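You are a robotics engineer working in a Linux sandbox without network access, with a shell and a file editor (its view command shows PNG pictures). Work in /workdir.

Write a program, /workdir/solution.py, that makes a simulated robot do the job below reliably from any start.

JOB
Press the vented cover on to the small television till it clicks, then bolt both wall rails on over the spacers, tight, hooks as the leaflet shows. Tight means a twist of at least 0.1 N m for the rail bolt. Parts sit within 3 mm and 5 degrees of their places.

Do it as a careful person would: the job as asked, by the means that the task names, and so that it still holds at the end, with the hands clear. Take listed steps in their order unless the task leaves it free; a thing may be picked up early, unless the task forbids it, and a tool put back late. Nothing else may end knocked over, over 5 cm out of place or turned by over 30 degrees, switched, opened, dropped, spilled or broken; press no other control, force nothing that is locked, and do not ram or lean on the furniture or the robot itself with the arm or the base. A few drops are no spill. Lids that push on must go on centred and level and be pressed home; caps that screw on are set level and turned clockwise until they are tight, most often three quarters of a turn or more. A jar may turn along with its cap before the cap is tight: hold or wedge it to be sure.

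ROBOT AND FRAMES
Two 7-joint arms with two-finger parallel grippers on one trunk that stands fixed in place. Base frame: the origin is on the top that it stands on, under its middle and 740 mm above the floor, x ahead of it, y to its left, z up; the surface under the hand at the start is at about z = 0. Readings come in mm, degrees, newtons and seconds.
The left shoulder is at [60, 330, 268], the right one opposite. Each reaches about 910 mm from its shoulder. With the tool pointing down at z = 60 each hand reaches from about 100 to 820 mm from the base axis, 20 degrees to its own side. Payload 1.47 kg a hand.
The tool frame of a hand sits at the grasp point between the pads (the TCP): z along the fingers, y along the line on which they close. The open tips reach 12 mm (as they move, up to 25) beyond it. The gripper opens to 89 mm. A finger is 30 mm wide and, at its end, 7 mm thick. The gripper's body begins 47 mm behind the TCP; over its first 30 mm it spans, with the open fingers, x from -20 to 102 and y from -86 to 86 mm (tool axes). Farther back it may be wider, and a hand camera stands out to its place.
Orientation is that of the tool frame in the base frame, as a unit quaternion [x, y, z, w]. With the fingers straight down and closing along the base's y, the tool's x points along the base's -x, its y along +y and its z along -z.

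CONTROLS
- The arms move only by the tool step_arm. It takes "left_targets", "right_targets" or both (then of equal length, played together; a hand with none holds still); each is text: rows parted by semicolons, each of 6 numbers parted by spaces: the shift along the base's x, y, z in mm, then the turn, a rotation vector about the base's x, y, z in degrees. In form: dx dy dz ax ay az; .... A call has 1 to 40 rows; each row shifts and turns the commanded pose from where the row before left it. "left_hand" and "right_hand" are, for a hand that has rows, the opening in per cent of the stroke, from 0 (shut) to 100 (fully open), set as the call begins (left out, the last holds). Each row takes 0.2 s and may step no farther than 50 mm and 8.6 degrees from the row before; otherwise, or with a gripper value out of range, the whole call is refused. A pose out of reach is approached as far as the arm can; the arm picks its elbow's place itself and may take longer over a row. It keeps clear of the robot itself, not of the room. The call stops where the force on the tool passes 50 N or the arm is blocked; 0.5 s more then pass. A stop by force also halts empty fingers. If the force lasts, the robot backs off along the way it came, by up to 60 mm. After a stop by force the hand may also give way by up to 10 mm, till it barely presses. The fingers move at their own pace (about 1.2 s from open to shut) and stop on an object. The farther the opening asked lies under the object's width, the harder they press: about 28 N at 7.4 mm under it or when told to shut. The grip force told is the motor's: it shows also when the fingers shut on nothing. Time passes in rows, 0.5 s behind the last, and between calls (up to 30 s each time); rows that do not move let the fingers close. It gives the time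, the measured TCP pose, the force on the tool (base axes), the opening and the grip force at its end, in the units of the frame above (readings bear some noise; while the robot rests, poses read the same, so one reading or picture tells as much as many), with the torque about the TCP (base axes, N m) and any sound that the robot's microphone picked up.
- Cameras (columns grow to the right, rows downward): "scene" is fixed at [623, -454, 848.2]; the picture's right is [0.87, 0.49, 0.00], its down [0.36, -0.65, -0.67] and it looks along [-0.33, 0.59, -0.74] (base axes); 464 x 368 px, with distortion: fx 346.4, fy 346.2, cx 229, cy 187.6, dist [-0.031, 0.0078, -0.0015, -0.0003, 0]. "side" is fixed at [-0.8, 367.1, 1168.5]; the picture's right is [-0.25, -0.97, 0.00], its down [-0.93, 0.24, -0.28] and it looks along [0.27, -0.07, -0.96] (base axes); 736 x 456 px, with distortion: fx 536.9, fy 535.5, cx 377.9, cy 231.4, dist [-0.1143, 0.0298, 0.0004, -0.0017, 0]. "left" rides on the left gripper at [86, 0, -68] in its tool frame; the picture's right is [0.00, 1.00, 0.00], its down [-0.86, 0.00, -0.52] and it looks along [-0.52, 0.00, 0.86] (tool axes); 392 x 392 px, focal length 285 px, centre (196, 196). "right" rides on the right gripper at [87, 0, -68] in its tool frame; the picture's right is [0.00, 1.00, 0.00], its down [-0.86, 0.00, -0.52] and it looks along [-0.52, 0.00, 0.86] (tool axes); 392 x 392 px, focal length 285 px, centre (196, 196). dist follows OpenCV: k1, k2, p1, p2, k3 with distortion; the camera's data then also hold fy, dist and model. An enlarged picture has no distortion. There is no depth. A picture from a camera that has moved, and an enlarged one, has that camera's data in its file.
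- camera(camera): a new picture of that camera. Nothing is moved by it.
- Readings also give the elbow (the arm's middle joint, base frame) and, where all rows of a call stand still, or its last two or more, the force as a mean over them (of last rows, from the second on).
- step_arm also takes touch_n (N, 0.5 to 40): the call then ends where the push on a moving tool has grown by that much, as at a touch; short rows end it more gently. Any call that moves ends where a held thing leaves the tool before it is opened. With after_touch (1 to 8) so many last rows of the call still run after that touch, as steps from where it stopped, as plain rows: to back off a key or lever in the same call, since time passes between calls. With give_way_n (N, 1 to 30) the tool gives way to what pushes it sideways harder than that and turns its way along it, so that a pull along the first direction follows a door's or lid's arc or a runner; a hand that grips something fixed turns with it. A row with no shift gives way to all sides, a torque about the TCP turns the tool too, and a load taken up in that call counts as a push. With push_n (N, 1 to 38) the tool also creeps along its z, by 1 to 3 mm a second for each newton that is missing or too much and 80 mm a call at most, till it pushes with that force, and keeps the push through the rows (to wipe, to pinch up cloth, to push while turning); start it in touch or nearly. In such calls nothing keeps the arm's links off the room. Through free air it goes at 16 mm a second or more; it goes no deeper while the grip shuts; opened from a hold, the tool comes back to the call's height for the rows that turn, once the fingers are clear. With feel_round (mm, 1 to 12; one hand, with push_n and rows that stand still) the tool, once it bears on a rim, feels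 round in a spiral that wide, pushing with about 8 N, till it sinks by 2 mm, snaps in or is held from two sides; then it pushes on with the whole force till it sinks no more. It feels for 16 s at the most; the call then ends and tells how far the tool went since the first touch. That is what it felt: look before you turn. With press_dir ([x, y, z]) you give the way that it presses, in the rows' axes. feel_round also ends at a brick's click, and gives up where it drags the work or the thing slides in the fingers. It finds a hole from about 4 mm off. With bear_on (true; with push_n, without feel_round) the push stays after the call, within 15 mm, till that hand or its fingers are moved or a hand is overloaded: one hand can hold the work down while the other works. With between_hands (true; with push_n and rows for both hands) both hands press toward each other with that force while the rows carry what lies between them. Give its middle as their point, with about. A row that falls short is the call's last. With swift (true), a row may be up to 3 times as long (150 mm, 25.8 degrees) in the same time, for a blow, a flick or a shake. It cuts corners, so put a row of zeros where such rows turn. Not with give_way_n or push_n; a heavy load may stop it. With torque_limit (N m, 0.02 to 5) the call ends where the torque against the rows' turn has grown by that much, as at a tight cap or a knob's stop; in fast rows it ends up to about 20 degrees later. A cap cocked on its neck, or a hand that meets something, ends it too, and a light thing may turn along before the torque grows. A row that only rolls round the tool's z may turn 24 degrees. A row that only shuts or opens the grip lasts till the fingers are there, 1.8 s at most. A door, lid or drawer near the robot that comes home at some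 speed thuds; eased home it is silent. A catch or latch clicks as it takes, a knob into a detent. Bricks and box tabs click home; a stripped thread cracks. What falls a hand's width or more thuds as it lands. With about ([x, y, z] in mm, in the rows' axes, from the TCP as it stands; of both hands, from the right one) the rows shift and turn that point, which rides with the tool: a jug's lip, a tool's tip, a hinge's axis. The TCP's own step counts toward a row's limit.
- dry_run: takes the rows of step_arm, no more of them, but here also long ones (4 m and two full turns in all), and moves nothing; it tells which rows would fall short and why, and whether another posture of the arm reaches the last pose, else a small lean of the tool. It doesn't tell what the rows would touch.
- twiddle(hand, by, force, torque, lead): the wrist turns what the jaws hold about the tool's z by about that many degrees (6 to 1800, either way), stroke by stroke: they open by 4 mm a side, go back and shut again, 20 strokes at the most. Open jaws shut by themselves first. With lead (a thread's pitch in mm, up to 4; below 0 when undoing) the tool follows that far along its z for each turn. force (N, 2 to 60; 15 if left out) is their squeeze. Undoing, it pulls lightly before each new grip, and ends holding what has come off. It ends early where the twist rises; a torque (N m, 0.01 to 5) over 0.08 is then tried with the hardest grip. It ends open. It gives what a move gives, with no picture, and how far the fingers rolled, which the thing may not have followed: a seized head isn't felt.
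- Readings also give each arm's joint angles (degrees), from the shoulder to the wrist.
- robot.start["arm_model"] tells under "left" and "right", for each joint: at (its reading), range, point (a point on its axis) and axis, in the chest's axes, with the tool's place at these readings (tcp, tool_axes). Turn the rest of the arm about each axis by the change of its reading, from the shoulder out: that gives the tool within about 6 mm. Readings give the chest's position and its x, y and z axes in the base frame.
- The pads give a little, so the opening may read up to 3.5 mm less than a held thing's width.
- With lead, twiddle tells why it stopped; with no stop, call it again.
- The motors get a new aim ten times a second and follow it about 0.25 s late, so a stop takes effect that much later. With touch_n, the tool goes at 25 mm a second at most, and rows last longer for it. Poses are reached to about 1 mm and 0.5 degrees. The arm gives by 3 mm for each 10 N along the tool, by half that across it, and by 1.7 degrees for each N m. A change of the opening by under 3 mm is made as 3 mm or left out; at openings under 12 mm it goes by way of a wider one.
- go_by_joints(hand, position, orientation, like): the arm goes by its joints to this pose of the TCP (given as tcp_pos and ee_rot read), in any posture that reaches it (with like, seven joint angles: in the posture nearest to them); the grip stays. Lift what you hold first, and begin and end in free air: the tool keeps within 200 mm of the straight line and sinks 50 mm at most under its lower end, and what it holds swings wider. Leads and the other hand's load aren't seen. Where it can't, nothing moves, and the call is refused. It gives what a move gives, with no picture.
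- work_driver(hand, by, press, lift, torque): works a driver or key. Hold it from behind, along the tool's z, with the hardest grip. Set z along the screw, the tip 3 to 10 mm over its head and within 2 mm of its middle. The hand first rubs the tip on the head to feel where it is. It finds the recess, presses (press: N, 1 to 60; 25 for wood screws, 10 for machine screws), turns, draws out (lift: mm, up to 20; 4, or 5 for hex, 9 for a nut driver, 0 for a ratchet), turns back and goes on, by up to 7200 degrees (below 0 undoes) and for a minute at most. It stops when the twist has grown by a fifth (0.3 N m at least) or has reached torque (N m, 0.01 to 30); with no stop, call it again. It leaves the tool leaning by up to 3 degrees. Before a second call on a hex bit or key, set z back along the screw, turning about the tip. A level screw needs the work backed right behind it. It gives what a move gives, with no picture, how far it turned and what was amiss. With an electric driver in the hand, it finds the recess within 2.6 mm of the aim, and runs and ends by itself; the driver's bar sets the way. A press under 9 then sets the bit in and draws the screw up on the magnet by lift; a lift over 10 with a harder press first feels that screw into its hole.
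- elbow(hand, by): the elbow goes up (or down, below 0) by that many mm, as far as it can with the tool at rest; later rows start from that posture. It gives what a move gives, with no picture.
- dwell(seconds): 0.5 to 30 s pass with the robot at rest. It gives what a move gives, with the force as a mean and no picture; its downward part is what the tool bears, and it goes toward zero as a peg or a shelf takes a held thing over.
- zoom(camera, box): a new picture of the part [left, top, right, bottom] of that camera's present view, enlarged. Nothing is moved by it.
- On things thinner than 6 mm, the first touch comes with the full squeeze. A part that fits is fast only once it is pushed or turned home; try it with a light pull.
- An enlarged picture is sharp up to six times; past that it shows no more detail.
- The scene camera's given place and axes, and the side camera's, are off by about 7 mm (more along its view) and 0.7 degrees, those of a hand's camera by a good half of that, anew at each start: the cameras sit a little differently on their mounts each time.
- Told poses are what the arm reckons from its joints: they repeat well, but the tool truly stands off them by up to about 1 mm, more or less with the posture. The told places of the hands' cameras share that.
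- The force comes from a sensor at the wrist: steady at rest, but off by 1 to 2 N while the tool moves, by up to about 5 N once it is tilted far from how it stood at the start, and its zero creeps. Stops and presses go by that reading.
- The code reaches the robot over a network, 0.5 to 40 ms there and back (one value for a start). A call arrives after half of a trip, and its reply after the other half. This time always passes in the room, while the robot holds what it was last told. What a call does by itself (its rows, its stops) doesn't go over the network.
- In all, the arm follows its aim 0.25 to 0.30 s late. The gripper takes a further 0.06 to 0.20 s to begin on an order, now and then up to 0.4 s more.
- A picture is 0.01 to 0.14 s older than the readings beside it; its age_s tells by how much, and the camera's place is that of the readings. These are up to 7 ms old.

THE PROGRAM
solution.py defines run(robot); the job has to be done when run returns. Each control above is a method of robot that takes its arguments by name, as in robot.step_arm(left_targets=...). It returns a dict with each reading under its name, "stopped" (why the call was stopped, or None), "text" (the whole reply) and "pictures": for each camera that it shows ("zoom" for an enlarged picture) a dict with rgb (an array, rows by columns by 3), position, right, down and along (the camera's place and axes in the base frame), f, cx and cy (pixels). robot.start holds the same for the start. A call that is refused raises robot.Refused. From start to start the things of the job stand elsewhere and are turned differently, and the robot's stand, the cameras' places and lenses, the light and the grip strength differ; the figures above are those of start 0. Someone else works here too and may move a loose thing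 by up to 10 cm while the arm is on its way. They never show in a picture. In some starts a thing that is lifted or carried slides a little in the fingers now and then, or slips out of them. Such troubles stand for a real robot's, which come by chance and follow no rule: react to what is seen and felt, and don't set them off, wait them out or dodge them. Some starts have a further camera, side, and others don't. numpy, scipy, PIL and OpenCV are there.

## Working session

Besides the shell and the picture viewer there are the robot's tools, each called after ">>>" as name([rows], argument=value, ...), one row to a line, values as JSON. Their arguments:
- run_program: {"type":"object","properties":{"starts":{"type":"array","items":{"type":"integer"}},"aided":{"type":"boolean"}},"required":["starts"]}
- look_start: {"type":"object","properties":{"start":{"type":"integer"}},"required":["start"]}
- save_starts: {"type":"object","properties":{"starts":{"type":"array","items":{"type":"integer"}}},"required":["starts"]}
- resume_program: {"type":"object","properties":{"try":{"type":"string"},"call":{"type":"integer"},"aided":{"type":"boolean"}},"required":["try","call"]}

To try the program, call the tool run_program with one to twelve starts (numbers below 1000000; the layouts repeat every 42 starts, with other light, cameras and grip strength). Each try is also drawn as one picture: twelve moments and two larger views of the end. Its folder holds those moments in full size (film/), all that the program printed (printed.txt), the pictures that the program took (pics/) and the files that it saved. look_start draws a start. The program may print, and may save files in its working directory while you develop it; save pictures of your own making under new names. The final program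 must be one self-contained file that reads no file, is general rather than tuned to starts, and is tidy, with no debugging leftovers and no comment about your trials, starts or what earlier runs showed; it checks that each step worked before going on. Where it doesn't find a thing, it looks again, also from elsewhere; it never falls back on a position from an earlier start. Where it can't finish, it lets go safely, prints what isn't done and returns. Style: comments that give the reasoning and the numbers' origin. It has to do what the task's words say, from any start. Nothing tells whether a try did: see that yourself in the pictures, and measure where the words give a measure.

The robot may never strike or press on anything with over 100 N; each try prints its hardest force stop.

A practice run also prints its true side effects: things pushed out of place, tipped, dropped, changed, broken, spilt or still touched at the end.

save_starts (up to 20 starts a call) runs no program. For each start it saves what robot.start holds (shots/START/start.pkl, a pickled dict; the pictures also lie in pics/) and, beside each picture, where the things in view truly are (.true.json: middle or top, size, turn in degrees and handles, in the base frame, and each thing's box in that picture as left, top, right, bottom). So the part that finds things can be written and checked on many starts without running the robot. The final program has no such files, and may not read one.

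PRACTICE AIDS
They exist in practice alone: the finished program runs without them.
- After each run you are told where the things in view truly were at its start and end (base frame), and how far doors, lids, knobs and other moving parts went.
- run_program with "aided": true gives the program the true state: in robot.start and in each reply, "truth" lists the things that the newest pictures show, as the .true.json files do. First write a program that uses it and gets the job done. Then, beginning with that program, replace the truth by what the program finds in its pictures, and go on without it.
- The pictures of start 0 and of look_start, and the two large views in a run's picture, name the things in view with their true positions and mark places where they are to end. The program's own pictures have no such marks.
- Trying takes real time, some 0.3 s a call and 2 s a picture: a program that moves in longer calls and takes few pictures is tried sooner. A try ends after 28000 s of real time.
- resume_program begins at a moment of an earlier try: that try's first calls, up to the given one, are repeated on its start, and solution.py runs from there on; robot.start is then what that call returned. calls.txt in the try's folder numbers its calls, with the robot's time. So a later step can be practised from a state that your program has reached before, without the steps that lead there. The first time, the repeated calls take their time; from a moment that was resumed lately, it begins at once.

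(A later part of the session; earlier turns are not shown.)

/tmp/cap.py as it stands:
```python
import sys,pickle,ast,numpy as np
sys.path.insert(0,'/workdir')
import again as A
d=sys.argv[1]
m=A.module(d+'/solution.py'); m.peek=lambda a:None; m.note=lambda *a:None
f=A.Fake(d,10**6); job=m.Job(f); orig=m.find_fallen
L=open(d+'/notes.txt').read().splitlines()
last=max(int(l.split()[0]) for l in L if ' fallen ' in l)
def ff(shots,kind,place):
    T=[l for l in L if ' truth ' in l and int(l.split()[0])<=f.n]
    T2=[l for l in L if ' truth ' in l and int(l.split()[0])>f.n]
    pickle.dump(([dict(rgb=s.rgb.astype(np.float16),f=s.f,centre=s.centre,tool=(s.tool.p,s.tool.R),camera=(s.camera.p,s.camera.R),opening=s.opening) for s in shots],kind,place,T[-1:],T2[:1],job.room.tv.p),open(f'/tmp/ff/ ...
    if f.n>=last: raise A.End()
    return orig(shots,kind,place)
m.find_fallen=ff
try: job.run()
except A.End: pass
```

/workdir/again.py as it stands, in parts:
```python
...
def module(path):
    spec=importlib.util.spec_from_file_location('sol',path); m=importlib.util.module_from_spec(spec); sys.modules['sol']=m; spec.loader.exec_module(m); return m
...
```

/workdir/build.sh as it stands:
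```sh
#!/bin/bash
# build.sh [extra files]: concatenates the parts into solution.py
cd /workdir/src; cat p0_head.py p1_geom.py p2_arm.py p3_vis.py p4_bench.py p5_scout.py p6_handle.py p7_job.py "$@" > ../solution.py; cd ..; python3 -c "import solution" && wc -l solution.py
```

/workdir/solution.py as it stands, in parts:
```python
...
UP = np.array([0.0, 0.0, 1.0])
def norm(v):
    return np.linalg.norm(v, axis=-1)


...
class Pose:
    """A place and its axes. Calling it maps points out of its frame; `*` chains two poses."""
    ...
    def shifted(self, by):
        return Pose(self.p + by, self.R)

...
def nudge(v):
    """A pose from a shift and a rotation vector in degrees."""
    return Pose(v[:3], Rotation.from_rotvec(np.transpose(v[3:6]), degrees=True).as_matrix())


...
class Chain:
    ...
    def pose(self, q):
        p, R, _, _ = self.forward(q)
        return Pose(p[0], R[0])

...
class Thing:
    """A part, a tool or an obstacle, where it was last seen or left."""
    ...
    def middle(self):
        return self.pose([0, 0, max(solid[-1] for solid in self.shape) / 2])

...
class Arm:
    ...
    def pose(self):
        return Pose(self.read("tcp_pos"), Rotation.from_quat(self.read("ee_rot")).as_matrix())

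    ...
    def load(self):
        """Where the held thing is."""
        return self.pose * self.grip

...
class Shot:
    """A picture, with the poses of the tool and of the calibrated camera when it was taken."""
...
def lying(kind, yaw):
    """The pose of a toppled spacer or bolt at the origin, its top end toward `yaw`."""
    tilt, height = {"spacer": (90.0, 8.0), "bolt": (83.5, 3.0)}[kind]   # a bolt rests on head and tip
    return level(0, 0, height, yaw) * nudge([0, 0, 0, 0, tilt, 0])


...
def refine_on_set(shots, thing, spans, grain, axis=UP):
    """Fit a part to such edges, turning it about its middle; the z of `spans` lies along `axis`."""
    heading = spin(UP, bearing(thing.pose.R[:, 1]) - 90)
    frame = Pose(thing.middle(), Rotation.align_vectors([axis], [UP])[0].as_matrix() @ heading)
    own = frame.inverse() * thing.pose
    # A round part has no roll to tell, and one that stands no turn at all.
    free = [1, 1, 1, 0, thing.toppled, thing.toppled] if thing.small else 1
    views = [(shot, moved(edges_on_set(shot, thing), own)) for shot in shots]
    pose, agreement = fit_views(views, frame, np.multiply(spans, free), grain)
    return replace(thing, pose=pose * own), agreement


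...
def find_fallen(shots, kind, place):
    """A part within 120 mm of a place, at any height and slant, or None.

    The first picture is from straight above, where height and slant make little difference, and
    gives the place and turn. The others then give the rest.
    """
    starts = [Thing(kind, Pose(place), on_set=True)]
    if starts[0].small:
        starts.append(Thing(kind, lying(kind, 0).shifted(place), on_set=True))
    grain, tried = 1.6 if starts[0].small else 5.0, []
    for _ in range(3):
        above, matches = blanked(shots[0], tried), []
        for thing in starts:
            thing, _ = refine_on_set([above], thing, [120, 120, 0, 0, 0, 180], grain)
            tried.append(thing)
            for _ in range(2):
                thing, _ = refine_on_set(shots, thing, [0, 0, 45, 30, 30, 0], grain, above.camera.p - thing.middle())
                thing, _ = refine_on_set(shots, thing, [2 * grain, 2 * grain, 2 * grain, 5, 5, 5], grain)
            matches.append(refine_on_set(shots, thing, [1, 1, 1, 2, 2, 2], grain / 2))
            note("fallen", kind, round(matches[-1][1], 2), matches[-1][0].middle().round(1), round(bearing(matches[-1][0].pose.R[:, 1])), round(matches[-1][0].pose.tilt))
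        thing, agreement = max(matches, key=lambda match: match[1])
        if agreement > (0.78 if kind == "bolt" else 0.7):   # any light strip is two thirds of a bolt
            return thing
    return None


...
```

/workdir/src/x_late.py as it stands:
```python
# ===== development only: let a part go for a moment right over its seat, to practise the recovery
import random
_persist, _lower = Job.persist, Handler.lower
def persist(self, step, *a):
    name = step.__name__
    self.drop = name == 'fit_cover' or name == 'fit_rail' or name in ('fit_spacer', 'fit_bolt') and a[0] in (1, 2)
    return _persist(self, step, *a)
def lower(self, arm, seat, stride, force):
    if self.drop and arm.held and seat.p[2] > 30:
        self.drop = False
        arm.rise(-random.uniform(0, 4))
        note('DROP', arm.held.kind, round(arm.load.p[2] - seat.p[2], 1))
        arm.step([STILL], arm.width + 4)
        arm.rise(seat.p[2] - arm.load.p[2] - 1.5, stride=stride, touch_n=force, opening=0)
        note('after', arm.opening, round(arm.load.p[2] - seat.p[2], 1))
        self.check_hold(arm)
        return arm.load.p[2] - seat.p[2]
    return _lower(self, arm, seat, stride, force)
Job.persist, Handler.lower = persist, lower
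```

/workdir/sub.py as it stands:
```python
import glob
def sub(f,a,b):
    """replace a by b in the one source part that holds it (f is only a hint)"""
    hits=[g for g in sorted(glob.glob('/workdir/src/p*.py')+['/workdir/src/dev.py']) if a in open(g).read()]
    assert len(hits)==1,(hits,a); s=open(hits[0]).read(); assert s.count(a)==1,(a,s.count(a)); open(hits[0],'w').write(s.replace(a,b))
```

```bash
cd /workdir; ./build.sh dev.py >/dev/null; cp solution.py /tmp/devsol.py; cp final_1010.py solution.py; ls /tmp/ff; cat > /tmp/ffeval.py <<'E'
import sys,pickle,ast,glob,time,numpy as np
sys.path.insert(0,'/workdir')
import again as A
m=A.module('/tmp/devsol.py')
out=[]
m.note=lambda *a: out.append(a)
for fn in sys.argv[1:]:
    S,kind,place,T,T2,tv=pickle.load(open(fn,'rb'))
    shots=[m.Shot(s['rgb'].astype(np.float32),s['f'],s['centre'],m.Pose(*s['tool']),m.Pose(*s['camera']),s['opening']) for s in S]
    truth=[]
    for l in T2 or T:
        truth=[(c,t) for n,c,y,t in ast.literal_eval(l.split('truth ')[1]) if kind[-4:] in n[-5:]]
    for l in T:
        truth+=[(c,t) for n,c,y,t in ast.literal_eval(l.split('truth ')[1]) if kind[-4:] in n[-5:]]
    out.clear(); t0=time.process_time()
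    th=m.find_fallen(shots,kind,place)
    best=max(o[2] for o in out)
    if th: 
        c,t=min(truth,key=lambda x:m.norm(np.array(x[0])-th.middle()))
        res=f'err {m.norm(np.array(c)-th.middle()):.1f} tilt {th.pose.tilt:.0f}/{t}'
    else: res='None; near: '+str([(c,t) for c,t in truth if m.norm((np.array(c)-place)[:2])<130][-3:])
    print(fn[8:-4],kind,best,res,f'{time.process_time()-t0:.0f}s',flush=True)
E
ls /tmp/ff/*.pkl | OMP_NUM_THREADS=1 timeout 570 xargs -P2 -n4 python3 /tmp/ffeval.py 2>&1 | sort | cut -c1-200
```

```text
033_start213_103.pkl
033_start213_165.pkl
033_start213_250.pkl
033_start213_333.pkl
033_start215_96.pkl
033_start217_100.pkl
033_start217_159.pkl
033_start217_255.pkl
033_start217_400.pkl
033_start217_444.pkl
033_start217_489.pkl
033_start217_577.pkl
033_start217_621.pkl
033_start217_665.pkl
033_start217_715.pkl
033_start217_759.pkl
033_start217_802.pkl
034_start218_330.pkl
034_start218_450.pkl
034_start218_495.pkl
034_start218_539.pkl
034_start218_594.pkl
034_start218_638.pkl
034_start218_682.pkl
034_start218_737.pkl
033_start213_103 cover 0.89 err 2.0 tilt 14/14 18s
033_start213_165 spacer 0.98 err 1.1 tilt 0/0 10s
033_start213_250 spacer 0.94 err 1.4 tilt 0/0 11s
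033_start213_333 rail 0.77 err 0.6 tilt 5/6 17s
033_start215_96 cover 0.93 err 2.0 tilt 21/21 17s
033_start217_100 cover 0.95 err 1.5 tilt 1/1 17s
033_start217_159 spacer 0.73 err 1.3 tilt 91/18 11s
033_start217_255 spacer 0.87 err 1.1 tilt 0/0 11s
033_start217_400 rail 0.41 None; near: [([351.0, 261.0, 82.0], 0), ([295.0, 77.0, 38.0], 177), ([295.0, 77.0, 38.0], 177)] 57s
033_start217_444 rail 0.46 None; near: [([351.0, 261.0, 82.0], 0)] 57s
033_start217_489 rail 0.44 None; near: [([295.0, 77.0, 38.0], 177), ([295.0, 77.0, 38.0], 177)] 52s
033_start217_577 rail 0.46 None; near: [([295.0, 77.0, 38.0], 177), ([306.0, -89.0, 13.0], 0), ([295.0, 77.0, 38.0], 177)] 54s
033_start217_621 rail 0.48 None; near: [([351.0, 261.0, 82.0], 0)] 57s
033_start217_665 rail 0.45 None; near: [([295.0, 77.0, 38.0], 177), ([295.0, 77.0, 38.0], 177)] 54s
033_start217_715 rail 0.44 None; near: [([295.0, 77.0, 38.0], 177), ([295.0, 77.0, 38.0], 177)] 53s
033_start217_759 rail 0.46 None; near: [([351.0, 261.0, 82.0], 0), ([351.0, 261.0, 82.0], 0)] 56s
033_start217_802 rail 0.44 None; near: [([295.0, 77.0, 38.0], 177), ([295.0, 77.0, 38.0], 177)] 54s
034_start218_330 bolt 0.65 None; near: [([387.0, -147.0, 4.0], 82), ([411.0, -176.0, 13.0], 0), ([387.0, -147.0, 4.0], 82)] 45s
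034_start218_450 bolt 0.61 None; near: [([201.0, -35.0, 9.0], 110), ([300.0, 60.0, 67.0], 0), ([201.0, -35.0, 9.0], 110)] 44s
034_start218_495 bolt 0.58 None; near: [] 42s
034_start218_539 bolt 0.61 None; near: [([300.0, 60.0, 67.0], 0), ([400.0, 60.0, 67.0], 0), ([300.0, 60.0, 67.0], 0)] 45s
034_start218_594 bolt 0.66 None; near: [([201.0, -35.0, 9.0], 110), ([300.0, 60.0, 67.0], 0), ([201.0, -35.0, 9.0], 110)] 45s
034_start218_638 bolt 0.58 None; near: [] 43s
034_start218_682 bolt 0.57 None; near: [([300.0, 60.0, 67.0], 0), ([400.0, 60.0, 67.0], 0), ([300.0, 60.0, 67.0], 0)] 44s
034_start218_737 bolt 0.7 None; near: [([201.0, -35.0, 9.0], 110), ([300.0, 60.0, 67.0], 0), ([201.0, -35.0, 9.0], 110)] 43s
```

```bash
cd /workdir; rm /tmp/ff/033_start217_{444,489,577,621,665,715,759,802}.pkl /tmp/ff/034_start218_{495,539,638,682,737}.pkl; sed -i 's/^last=max(\(.*\))$/last=min(max(\1),int(sys.argv[2]))/' /tmp/cap.py; printf "%s\n" "runs/043_start311 165" "runs/043_start315 330" "runs/043_start316 999" "runs/042_start313 999" "runs/042_start314 430" "runs/034_start221 443" "runs/033_start216 100" | OMP_NUM_THREADS=1 timeout 570 xargs -P2 -L1 python3 /tmp/cap.py 2>&1 | tail;  ls /tmp/ff | tr '\n' ' '
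```

```text
DIVERGED at 418 go_by_joints step_arm
033_start213_103.pkl 033_start213_165.pkl 033_start213_250.pkl 033_start213_333.pkl 033_start215_96.pkl 033_start216_105.pkl 033_start217_100.pkl 033_start217_159.pkl 033_start217_255.pkl 033_start217_400.pkl 034_start218_330.pkl 034_start218_450.pkl 034_start218_594.pkl 042_start313_165.pkl 042_start313_235.pkl 042_start313_333.pkl 042_start313_407.pkl 042_start314_178.pkl 042_start314_249.pkl 042_start314_347.pkl 042_start314_427.pkl 042_start314_537.pkl 043_start311_165.pkl 043_start315_261.pkl 043_start315_330.pkl 043_start316_258.pkl 043_start316_337.pkl 
```

```bash
cd /workdir; cat > /tmp/e.py <<'E'
from sub import sub
sub('', '''    starts = [Thing(kind, Pose(place), on_set=True)]
    if starts[0].small:
        starts.append(Thing(kind, lying(kind, 0).shifted(place), on_set=True))
    grain, tried = 1.6 if starts[0].small else 5.0, []
''', '''    # A small part may stand, lean or lie. A large one looks larger on the cover than on the set's back.
    small = kind in ("spacer", "bolt")
    poses = [nudge([0, 0, 0, 0, tilt, 0]) for tilt in (0, 45, 90)] if small else [Pose(z * UP) for z in (0, 35)]
    starts = [Thing(kind, pose.shifted(place), on_set=True) for pose in poses]
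    grain, tried = 1.6 if small else 5.0, []
''')
sub('', '''    free = [1, 1, 1, 0, thing.toppled, thing.toppled] if thing.small else 1
''', '''    leans = thing.pose.tilt > 1
    free = [1, 1, 1, 0, leans, leans] if thing.small else 1
''')
E
PYTHONPATH=/workdir python3 /tmp/e.py; cp /tmp/devsol.py /tmp/devsol_old.py; ./build.sh dev.py >/dev/null; cp solution.py /tmp/devsol.py; cp final_1010.py solution.py; ls /tmp/ff/*.pkl | grep -v "218_\|217_400\|314_537" | OMP_NUM_THREADS=1 timeout 570 xargs -P2 -n4 python3 /tmp/ffeval.py 2>&1 | sort | cut -c1-200
```

```text
033_start213_103 cover 0.89 err 2.0 tilt 14/14 39s
033_start213_165 spacer 0.98 err 1.1 tilt 0/0 25s
033_start213_250 spacer 0.94 err 1.4 tilt 0/0 25s
033_start213_333 rail 0.77 err 0.6 tilt 5/6 37s
033_start215_96 cover 0.93 err 2.0 tilt 21/21 38s
033_start216_105 cover 0.92 err 0.9 tilt 26/26 38s
033_start217_100 cover 0.95 err 1.5 tilt 1/1 39s
033_start217_159 spacer 0.96 err 1.2 tilt 19/18 26s
033_start217_255 spacer 0.88 err 1.1 tilt 2/0 26s
042_start313_165 spacer 0.83 err 1.6 tilt 1/0 25s
042_start313_235 spacer 0.8 err 1.2 tilt 0/0 25s
042_start313_333 rail 0.81 err 4.0 tilt 26/5 35s
042_start313_407 rail 0.86 err 4.9 tilt 20/1 36s
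042_start314_178 spacer 0.87 err 1.8 tilt 6/0 23s
042_start314_249 spacer 0.78 err 0.5 tilt 0/0 24s
042_start314_347 rail 0.87 err 0.5 tilt 25/24 35s
042_start314_427 rail 0.85 err 0.5 tilt 0/0 34s
043_start311_165 spacer 0.99 err 0.6 tilt 42/40 20s
043_start315_261 rail 0.86 err 0.8 tilt 1/0 29s
043_start315_330 rail 0.88 err 0.7 tilt 26/25 30s
043_start316_258 rail 0.87 err 0.6 tilt 0/0 30s
043_start316_337 rail 0.88 err 1.1 tilt 1/0 31s
```

```bash
cd /workdir; ls /tmp/ff/*.pkl | grep "218_\|217_400\|314_537" | OMP_NUM_THREADS=1 timeout 570 xargs -P2 -n1 python3 /tmp/ffeval.py 2>&1 | sort | cut -c1-160; ./build.sh dev.py x_late.py
```

```text
033_start217_400 rail 0.43 None; near: [([351.0, 261.0, 82.0], 0), ([295.0, 77.0, 38.0], 177), ([295.0, 77.0, 38.0], 177)] 103s
034_start218_330 bolt 0.62 None; near: [([387.0, -147.0, 4.0], 82), ([411.0, -176.0, 13.0], 0), ([387.0, -147.0, 4.0], 82)] 75s
034_start218_450 bolt 0.66 None; near: [([201.0, -35.0, 9.0], 110), ([300.0, 60.0, 67.0], 0), ([201.0, -35.0, 9.0], 110)] 74s
034_start218_594 bolt 0.68 None; near: [([201.0, -35.0, 9.0], 110), ([300.0, 60.0, 67.0], 0), ([201.0, -35.0, 9.0], 110)] 73s
042_start314_537 bolt 0.64 None; near: [([520.0, -109.0, 4.0], 82), ([520.0, -109.0, 4.0], 82)] 79s
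2278 solution.py
```

>>> run_program(starts=[311,315,317,318], aided=true)

```text
start 311: the program ran to its end; ended at 774 s after 609 calls; force stops 0; side effects: none; picture: runs/044_start311/film.png
truly, at the start (base frame, mm): rail spacer middle [333.0, 323.0, 7.0], turned 65.0 degrees; rail spacer middle [420.0, 531.0, 7.0], turned -70.0 degrees; rail spacer middle [471.0, 397.0, 7.0], turned 126.0 degrees; rail spacer middle [245.0, 328.0, 7.0], turned 41.0 degrees; short wall rail middle [279.0, -228.0, 13.0], turned -87.0 degrees; short wall rail middle [287.0, -300.0, 13.0], turned 94.0 degrees; vented cover middle [170.0, 480.0, 19.0], turned 175.0 degrees; rail bolt middle [537.0, -345.0, 13.0], turned 171.0 degrees; rail bolt middle [405.0, -433.0, 13.0], turned -37.0 degrees; rail bolt middle [111.0, -73.0, 13.0], turned 143.0 degrees; rail bolt middle [191.0, -424.0, 13.0], turned -173.0 degrees; electric cross screwdriver middle [551.0, -241.0, 159.0], turned -65.0 degrees; way bar (green end pushed in: it drives in; red: o middle [547.0, -243.0, 108.0], slid to 5.0 (shut -5.0, open 5.0); small television middle [357.0, 60.0, 33.0], turned -90.0 degrees; leaflet middle [629.0, 61.0, 133.0], turned -90.0 degrees; electric cross screwdriver shaft middle [552.0, -241.0, 55.0], turned to 0.0 degrees (shut 0.0, open 360.0)
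truly, at the end (base frame, mm): rail spacer middle [400.0, 10.0, 62.0], turned 71.0 degrees; rail spacer middle [401.0, 110.0, 62.0], turned -175.0 degrees; rail spacer middle [300.0, 9.0, 62.0], turned 36.0 degrees; rail spacer middle [300.0, 111.0, 62.0], turned -22.0 degrees; short wall rail middle [351.0, 110.0, 82.0], turned -90.0 degrees; short wall rail middle [350.0, 10.0, 82.0], turned -90.0 degrees; vented cover middle [350.0, 60.0, 56.0], turned -90.0 degrees; rail bolt middle [400.0, 10.0, 62.0], turned -156.0 degrees; rail bolt middle [300.0, 10.0, 62.0], turned -27.0 degrees; rail bolt middle [400.0, 110.0, 62.0], turned 28.0 degrees; rail bolt middle [300.0, 110.0, 62.0], turned 143.0 degrees; coin middle [120.0, 852.0, 209.0], turned -90.0 degrees; job card middle [-20.0, 882.0, 208.0], turned 0.0 degrees
truly, parts that move: way bar (green end pushed in: it drives in; red: o slides from -5 (shut) to 5 (open) mm: 5 at the start, 5 to 5 on the way, 5 at the end; electric cross screwdriver shaft turns from 0 (shut) to 360 (open) degrees: 0 at the start, -7629.4 to 0 on the way, -7629.4 at the end
78 TROUBLE fit_cover () the cover slipped out of the fingers
165 TROUBLE fit_spacer (1,) the spacer slipped out of the fingers
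189 TROUBLE fit_spacer (2,) the spacer slipped out of the fingers
240 TROUBLE fit_rail (2, 3) the rail slipped out of the fingers
307 TROUBLE fit_rail (0, 1) the rail slipped out of the fingers
337 TROUBLE fit_rail (0, 1) the rail slipped out of the fingers
435 TROUBLE fit_bolt (1,) the bolt slipped out of the fingers
466 TROUBLE fit_bolt (2,) the bolt slipped out of the fingers
Done: the cover is on and both rails are bolted tight.
calls 554 cpu 143

start 315: the program ran to its end; ended at 839 s after 664 calls; force stops 0; side effects: none; picture: runs/044_start315/film.png
truly, at the start (base frame, mm): rail spacer middle [367.0, 647.0, 7.0], turned -112.0 degrees; rail spacer middle [356.0, 568.0, 7.0], turned 131.0 degrees; rail spacer middle [350.0, 700.0, 7.0], turned 131.0 degrees; rail spacer middle [251.0, 490.0, 7.0], turned -179.0 degrees; short wall rail middle [148.0, -167.0, 13.0], turned 163.0 degrees; short wall rail middle [432.0, -137.0, 13.0], turned 7.0 degrees; vented cover middle [181.0, 627.0, 19.0], turned 23.0 degrees; rail bolt middle [485.0, -150.0, 13.0], turned 75.0 degrees; rail bolt middle [223.0, -283.0, 13.0], turned 141.0 degrees; rail bolt middle [398.0, -305.0, 13.0], turned -139.0 degrees; electric cross screwdriver middle [607.0, -89.0, 159.0], turned -57.0 degrees; way bar (green end pushed in: it drives in; red: o middle [603.0, -92.0, 108.0], slid to 5.0 (shut -5.0, open 5.0); electric cross screwdriver shaft middle [608.0, -89.0, 55.0], turned to 0.0 degrees (shut 0.0, open 360.0); tool block middle [608.0, -88.0, 35.0], turned -57.0 degrees; leaflet middle [631.0, 210.0, 133.0], turned -90.0 degrees; small television middle [357.0, 210.0, 33.0], turned -90.0 degrees
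truly, at the end (base frame, mm): rail spacer middle [400.0, 160.0, 62.0], turned 161.0 degrees; rail spacer middle [301.0, 260.0, 62.0], turned 34.0 degrees; rail spacer middle [300.0, 160.0, 62.0], turned 70.0 degrees; rail spacer middle [401.0, 260.0, 62.0], turned 166.0 degrees; short wall rail middle [350.0, 260.0, 82.0], turned -90.0 degrees; short wall rail middle [350.0, 159.0, 82.0], turned -90.0 degrees; vented cover middle [350.0, 210.0, 56.0], turned -90.0 degrees; rail bolt middle [300.0, 260.0, 62.0], turned -4.0 degrees; rail bolt middle [300.0, 160.0, 62.0], turned -179.0 degrees
truly, parts that move: way bar (green end pushed in: it drives in; red: o slides from -5 (shut) to 5 (open) mm: 5 at the start, 5 to 5 on the way, 5 at the end; electric cross screwdriver shaft turns from 0 (shut) to 360 (open) degrees: 0 at the start, -7670.4 to 0 on the way, -7670.4 at the end
121 TROUBLE fit_cover () the cover slipped out of the fingers
225 TROUBLE fit_spacer (1,) the spacer slipped out of the fingers
254 TROUBLE fit_spacer (2,) the spacer slipped out of the fingers
312 TROUBLE fit_rail (2, 3) the rail slipped out of the fingers
379 TROUBLE fit_rail (0, 1) the rail slipped out of the fingers
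484 TROUBLE fit_bolt (1,) the bolt slipped out of the fingers
510 TROUBLE fit_bolt (2,) the bolt slipped out of the fingers
Done: the cover is on and both rails are bolted tight.
calls 610 cpu 158

start 317: the program ran to its end; ended at 818 s after 665 calls; force stops 0; side effects: none; picture: runs/044_start317/film.png
truly, at the start (base frame, mm): rail spacer middle [365.0, 583.0, 7.0], turned -2.0 degrees; rail spacer middle [355.0, 499.0, 7.0], turned -40.0 degrees; rail spacer middle [304.0, 489.0, 7.0], turned 1.0 degrees; rail spacer middle [134.0, 268.0, 7.0], turned -28.0 degrees; short wall rail middle [421.0, -252.0, 13.0], turned -3.0 degrees; short wall rail middle [265.0, -293.0, 13.0], turned 73.0 degrees; vented cover middle [106.0, 578.0, 19.0], turned 105.0 degrees; rail bolt middle [58.0, -49.0, 13.0], turned 14.0 degrees; rail bolt middle [122.0, -146.0, 13.0], turned 55.0 degrees; rail bolt middle [440.0, -118.0, 13.0], turned 6.0 degrees; electric cross screwdriver middle [531.0, -126.0, 159.0], turned -121.0 degrees; way bar (green end pushed in: it drives in; red: o middle [527.0, -123.0, 108.0], slid to 5.0 (shut -5.0, open 5.0); electric cross screwdriver shaft middle [531.0, -126.0, 55.0], turned to 0.0 degrees (shut 0.0, open 360.0); small television middle [357.0, 210.0, 33.0], turned -90.0 degrees; job card middle [-20.0, 1032.0, 208.0], turned 0.0 degrees; tool block middle [532.0, -126.0, 35.0], turned -121.0 degrees
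truly, at the end (base frame, mm): rail spacer middle [300.0, 162.0, 62.0], turned -79.0 degrees; rail spacer middle [401.0, 161.0, 62.0], turned -18.0 degrees; rail spacer middle [400.0, 260.0, 62.0], turned 1.0 degrees; short wall rail middle [350.0, 261.0, 82.0], turned -90.0 degrees; short wall rail middle [351.0, 161.0, 82.0], turned -91.0 degrees; vented cover middle [350.0, 211.0, 56.0], turned -90.0 degrees; rail bolt middle [400.0, 161.0, 62.0], turned -59.0 degrees
truly, parts that move: way bar (green end pushed in: it drives in; red: o slides from -5 (shut) to 5 (open) mm: 5 at the start, 5 to 5 on the way, 5 at the end; electric cross screwdriver shaft turns from 0 (shut) to 360 (open) degrees: 0 at the start, -7630.3 to 0 on the way, -7630.3 at the end
133 TROUBLE fit_spacer (1,) the spacer slipped out of the fingers
161 TROUBLE fit_spacer (2,) the spacer slipped out of the fingers
168 TROUBLE fit_spacer (3,) the hand has no room at the spacer
182 TROUBLE fit_spacer (3,) the hand has no room at the spacer
195 TROUBLE fit_spacer (3,) the hand has no room at the spacer
221 TROUBLE fit_spacer (3,) a spacer had first to be moved to a free spot
270 TROUBLE fit_rail (2, 3) the rail slipped out of the fingers
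344 TROUBLE fit_rail (0, 1) the rail slipped out of the fingers
445 TROUBLE fit_bolt (1,) the bolt slipped out of the fingers
481 TROUBLE fit_bolt (2,) the bolt slipped out of the fingers
488 TROUBLE fit_bolt (3,) the hand has no room at the bolt
515 TROUBLE fit_bolt (3,) a bolt had first to be moved to a free spot
Done: the cover is on and both rails are bolted tight.
calls 602 cpu 117

start 318: the program ran to its end; ended at 736 s after 588 calls; force stops 0; side effects: none; picture: runs/044_start318/film.png
truly, at the start (base frame, mm): rail spacer middle [388.0, 563.0, 7.0], turned 20.0 degrees; rail spacer middle [289.0, 717.0, 7.0], turned 137.0 degrees; rail spacer middle [382.0, 485.0, 7.0], turned -127.0 degrees; rail spacer middle [384.0, 432.0, 7.0], turned 9.0 degrees; short wall rail middle [285.0, -134.0, 13.0], turned -88.0 degrees; short wall rail middle [270.0, -205.0, 13.0], turned 87.0 degrees; vented cover middle [143.0, 500.0, 19.0], turned 93.0 degrees; rail bolt middle [101.0, -122.0, 13.0], turned -171.0 degrees; rail bolt middle [97.0, -188.0, 13.0], turned 120.0 degrees; rail bolt middle [272.0, -352.0, 13.0], turned -30.0 degrees; rail bolt middle [197.0, -323.0, 13.0], turned -50.0 degrees; electric cross screwdriver middle [506.0, -166.0, 159.0], turned -112.0 degrees; way bar (green end pushed in: it drives in; red: o middle [502.0, -165.0, 108.0], slid to 5.0 (shut -5.0, open 5.0); leaflet middle [581.0, 160.0, 133.0], turned -90.0 degrees; electric cross screwdriver shaft middle [507.0, -166.0, 55.0], turned to 0.0 degrees (shut 0.0, open 360.0); tool block middle [507.0, -167.0, 35.0], turned -112.0 degrees
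truly, at the end (base frame, mm): rail spacer middle [250.0, 109.0, 62.0], turned -56.0 degrees; rail spacer middle [350.0, 209.0, 62.0], turned 45.0 degrees; rail spacer middle [351.0, 109.0, 62.0], turned -147.0 degrees; rail spacer middle [251.0, 210.0, 62.0], turned 112.0 degrees; short wall rail middle [300.0, 209.0, 82.0], turned -90.0 degrees; short wall rail middle [302.0, 109.0, 82.0], turned -90.0 degrees; vented cover middle [300.0, 160.0, 56.0], turned -90.0 degrees; rail bolt middle [350.0, 210.0, 62.0], turned 68.0 degrees
truly, parts that move: way bar (green end pushed in: it drives in; red: o slides from -5 (shut) to 5 (open) mm: 5 at the start, 5 to 5 on the way, 5 at the end; electric cross screwdriver shaft turns from 0 (shut) to 360 (open) degrees: 0 at the start, -7739 to 0 on the way, -7739 at the end
105 TROUBLE fit_spacer (0,) the left arm was stopped: stopped (left hand): the held thing left the tool; the commanded pose is now the measured one
162 TROUBLE fit_spacer (1,) the spacer slipped out of the fingers
191 TROUBLE fit_spacer (2,) the spacer slipped out of the fingers
239 TROUBLE fit_rail (2, 3) the rail slipped out of the fingers
318 TROUBLE fit_rail (0, 1) the rail slipped out of the fingers
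415 TROUBLE fit_bolt (1,) the bolt slipped out of the fingers
445 TROUBLE fit_bolt (2,) the bolt slipped out of the fingers
Done: the cover is on and both rails are bolted tight.
calls 534 cpu 109
```

```bash
cd /workdir && python3 final.py && cp solution.py final_1200.py && wc solution.py
```

```text
[] 2186 lines
  2185  14340 111120 solution.py
```

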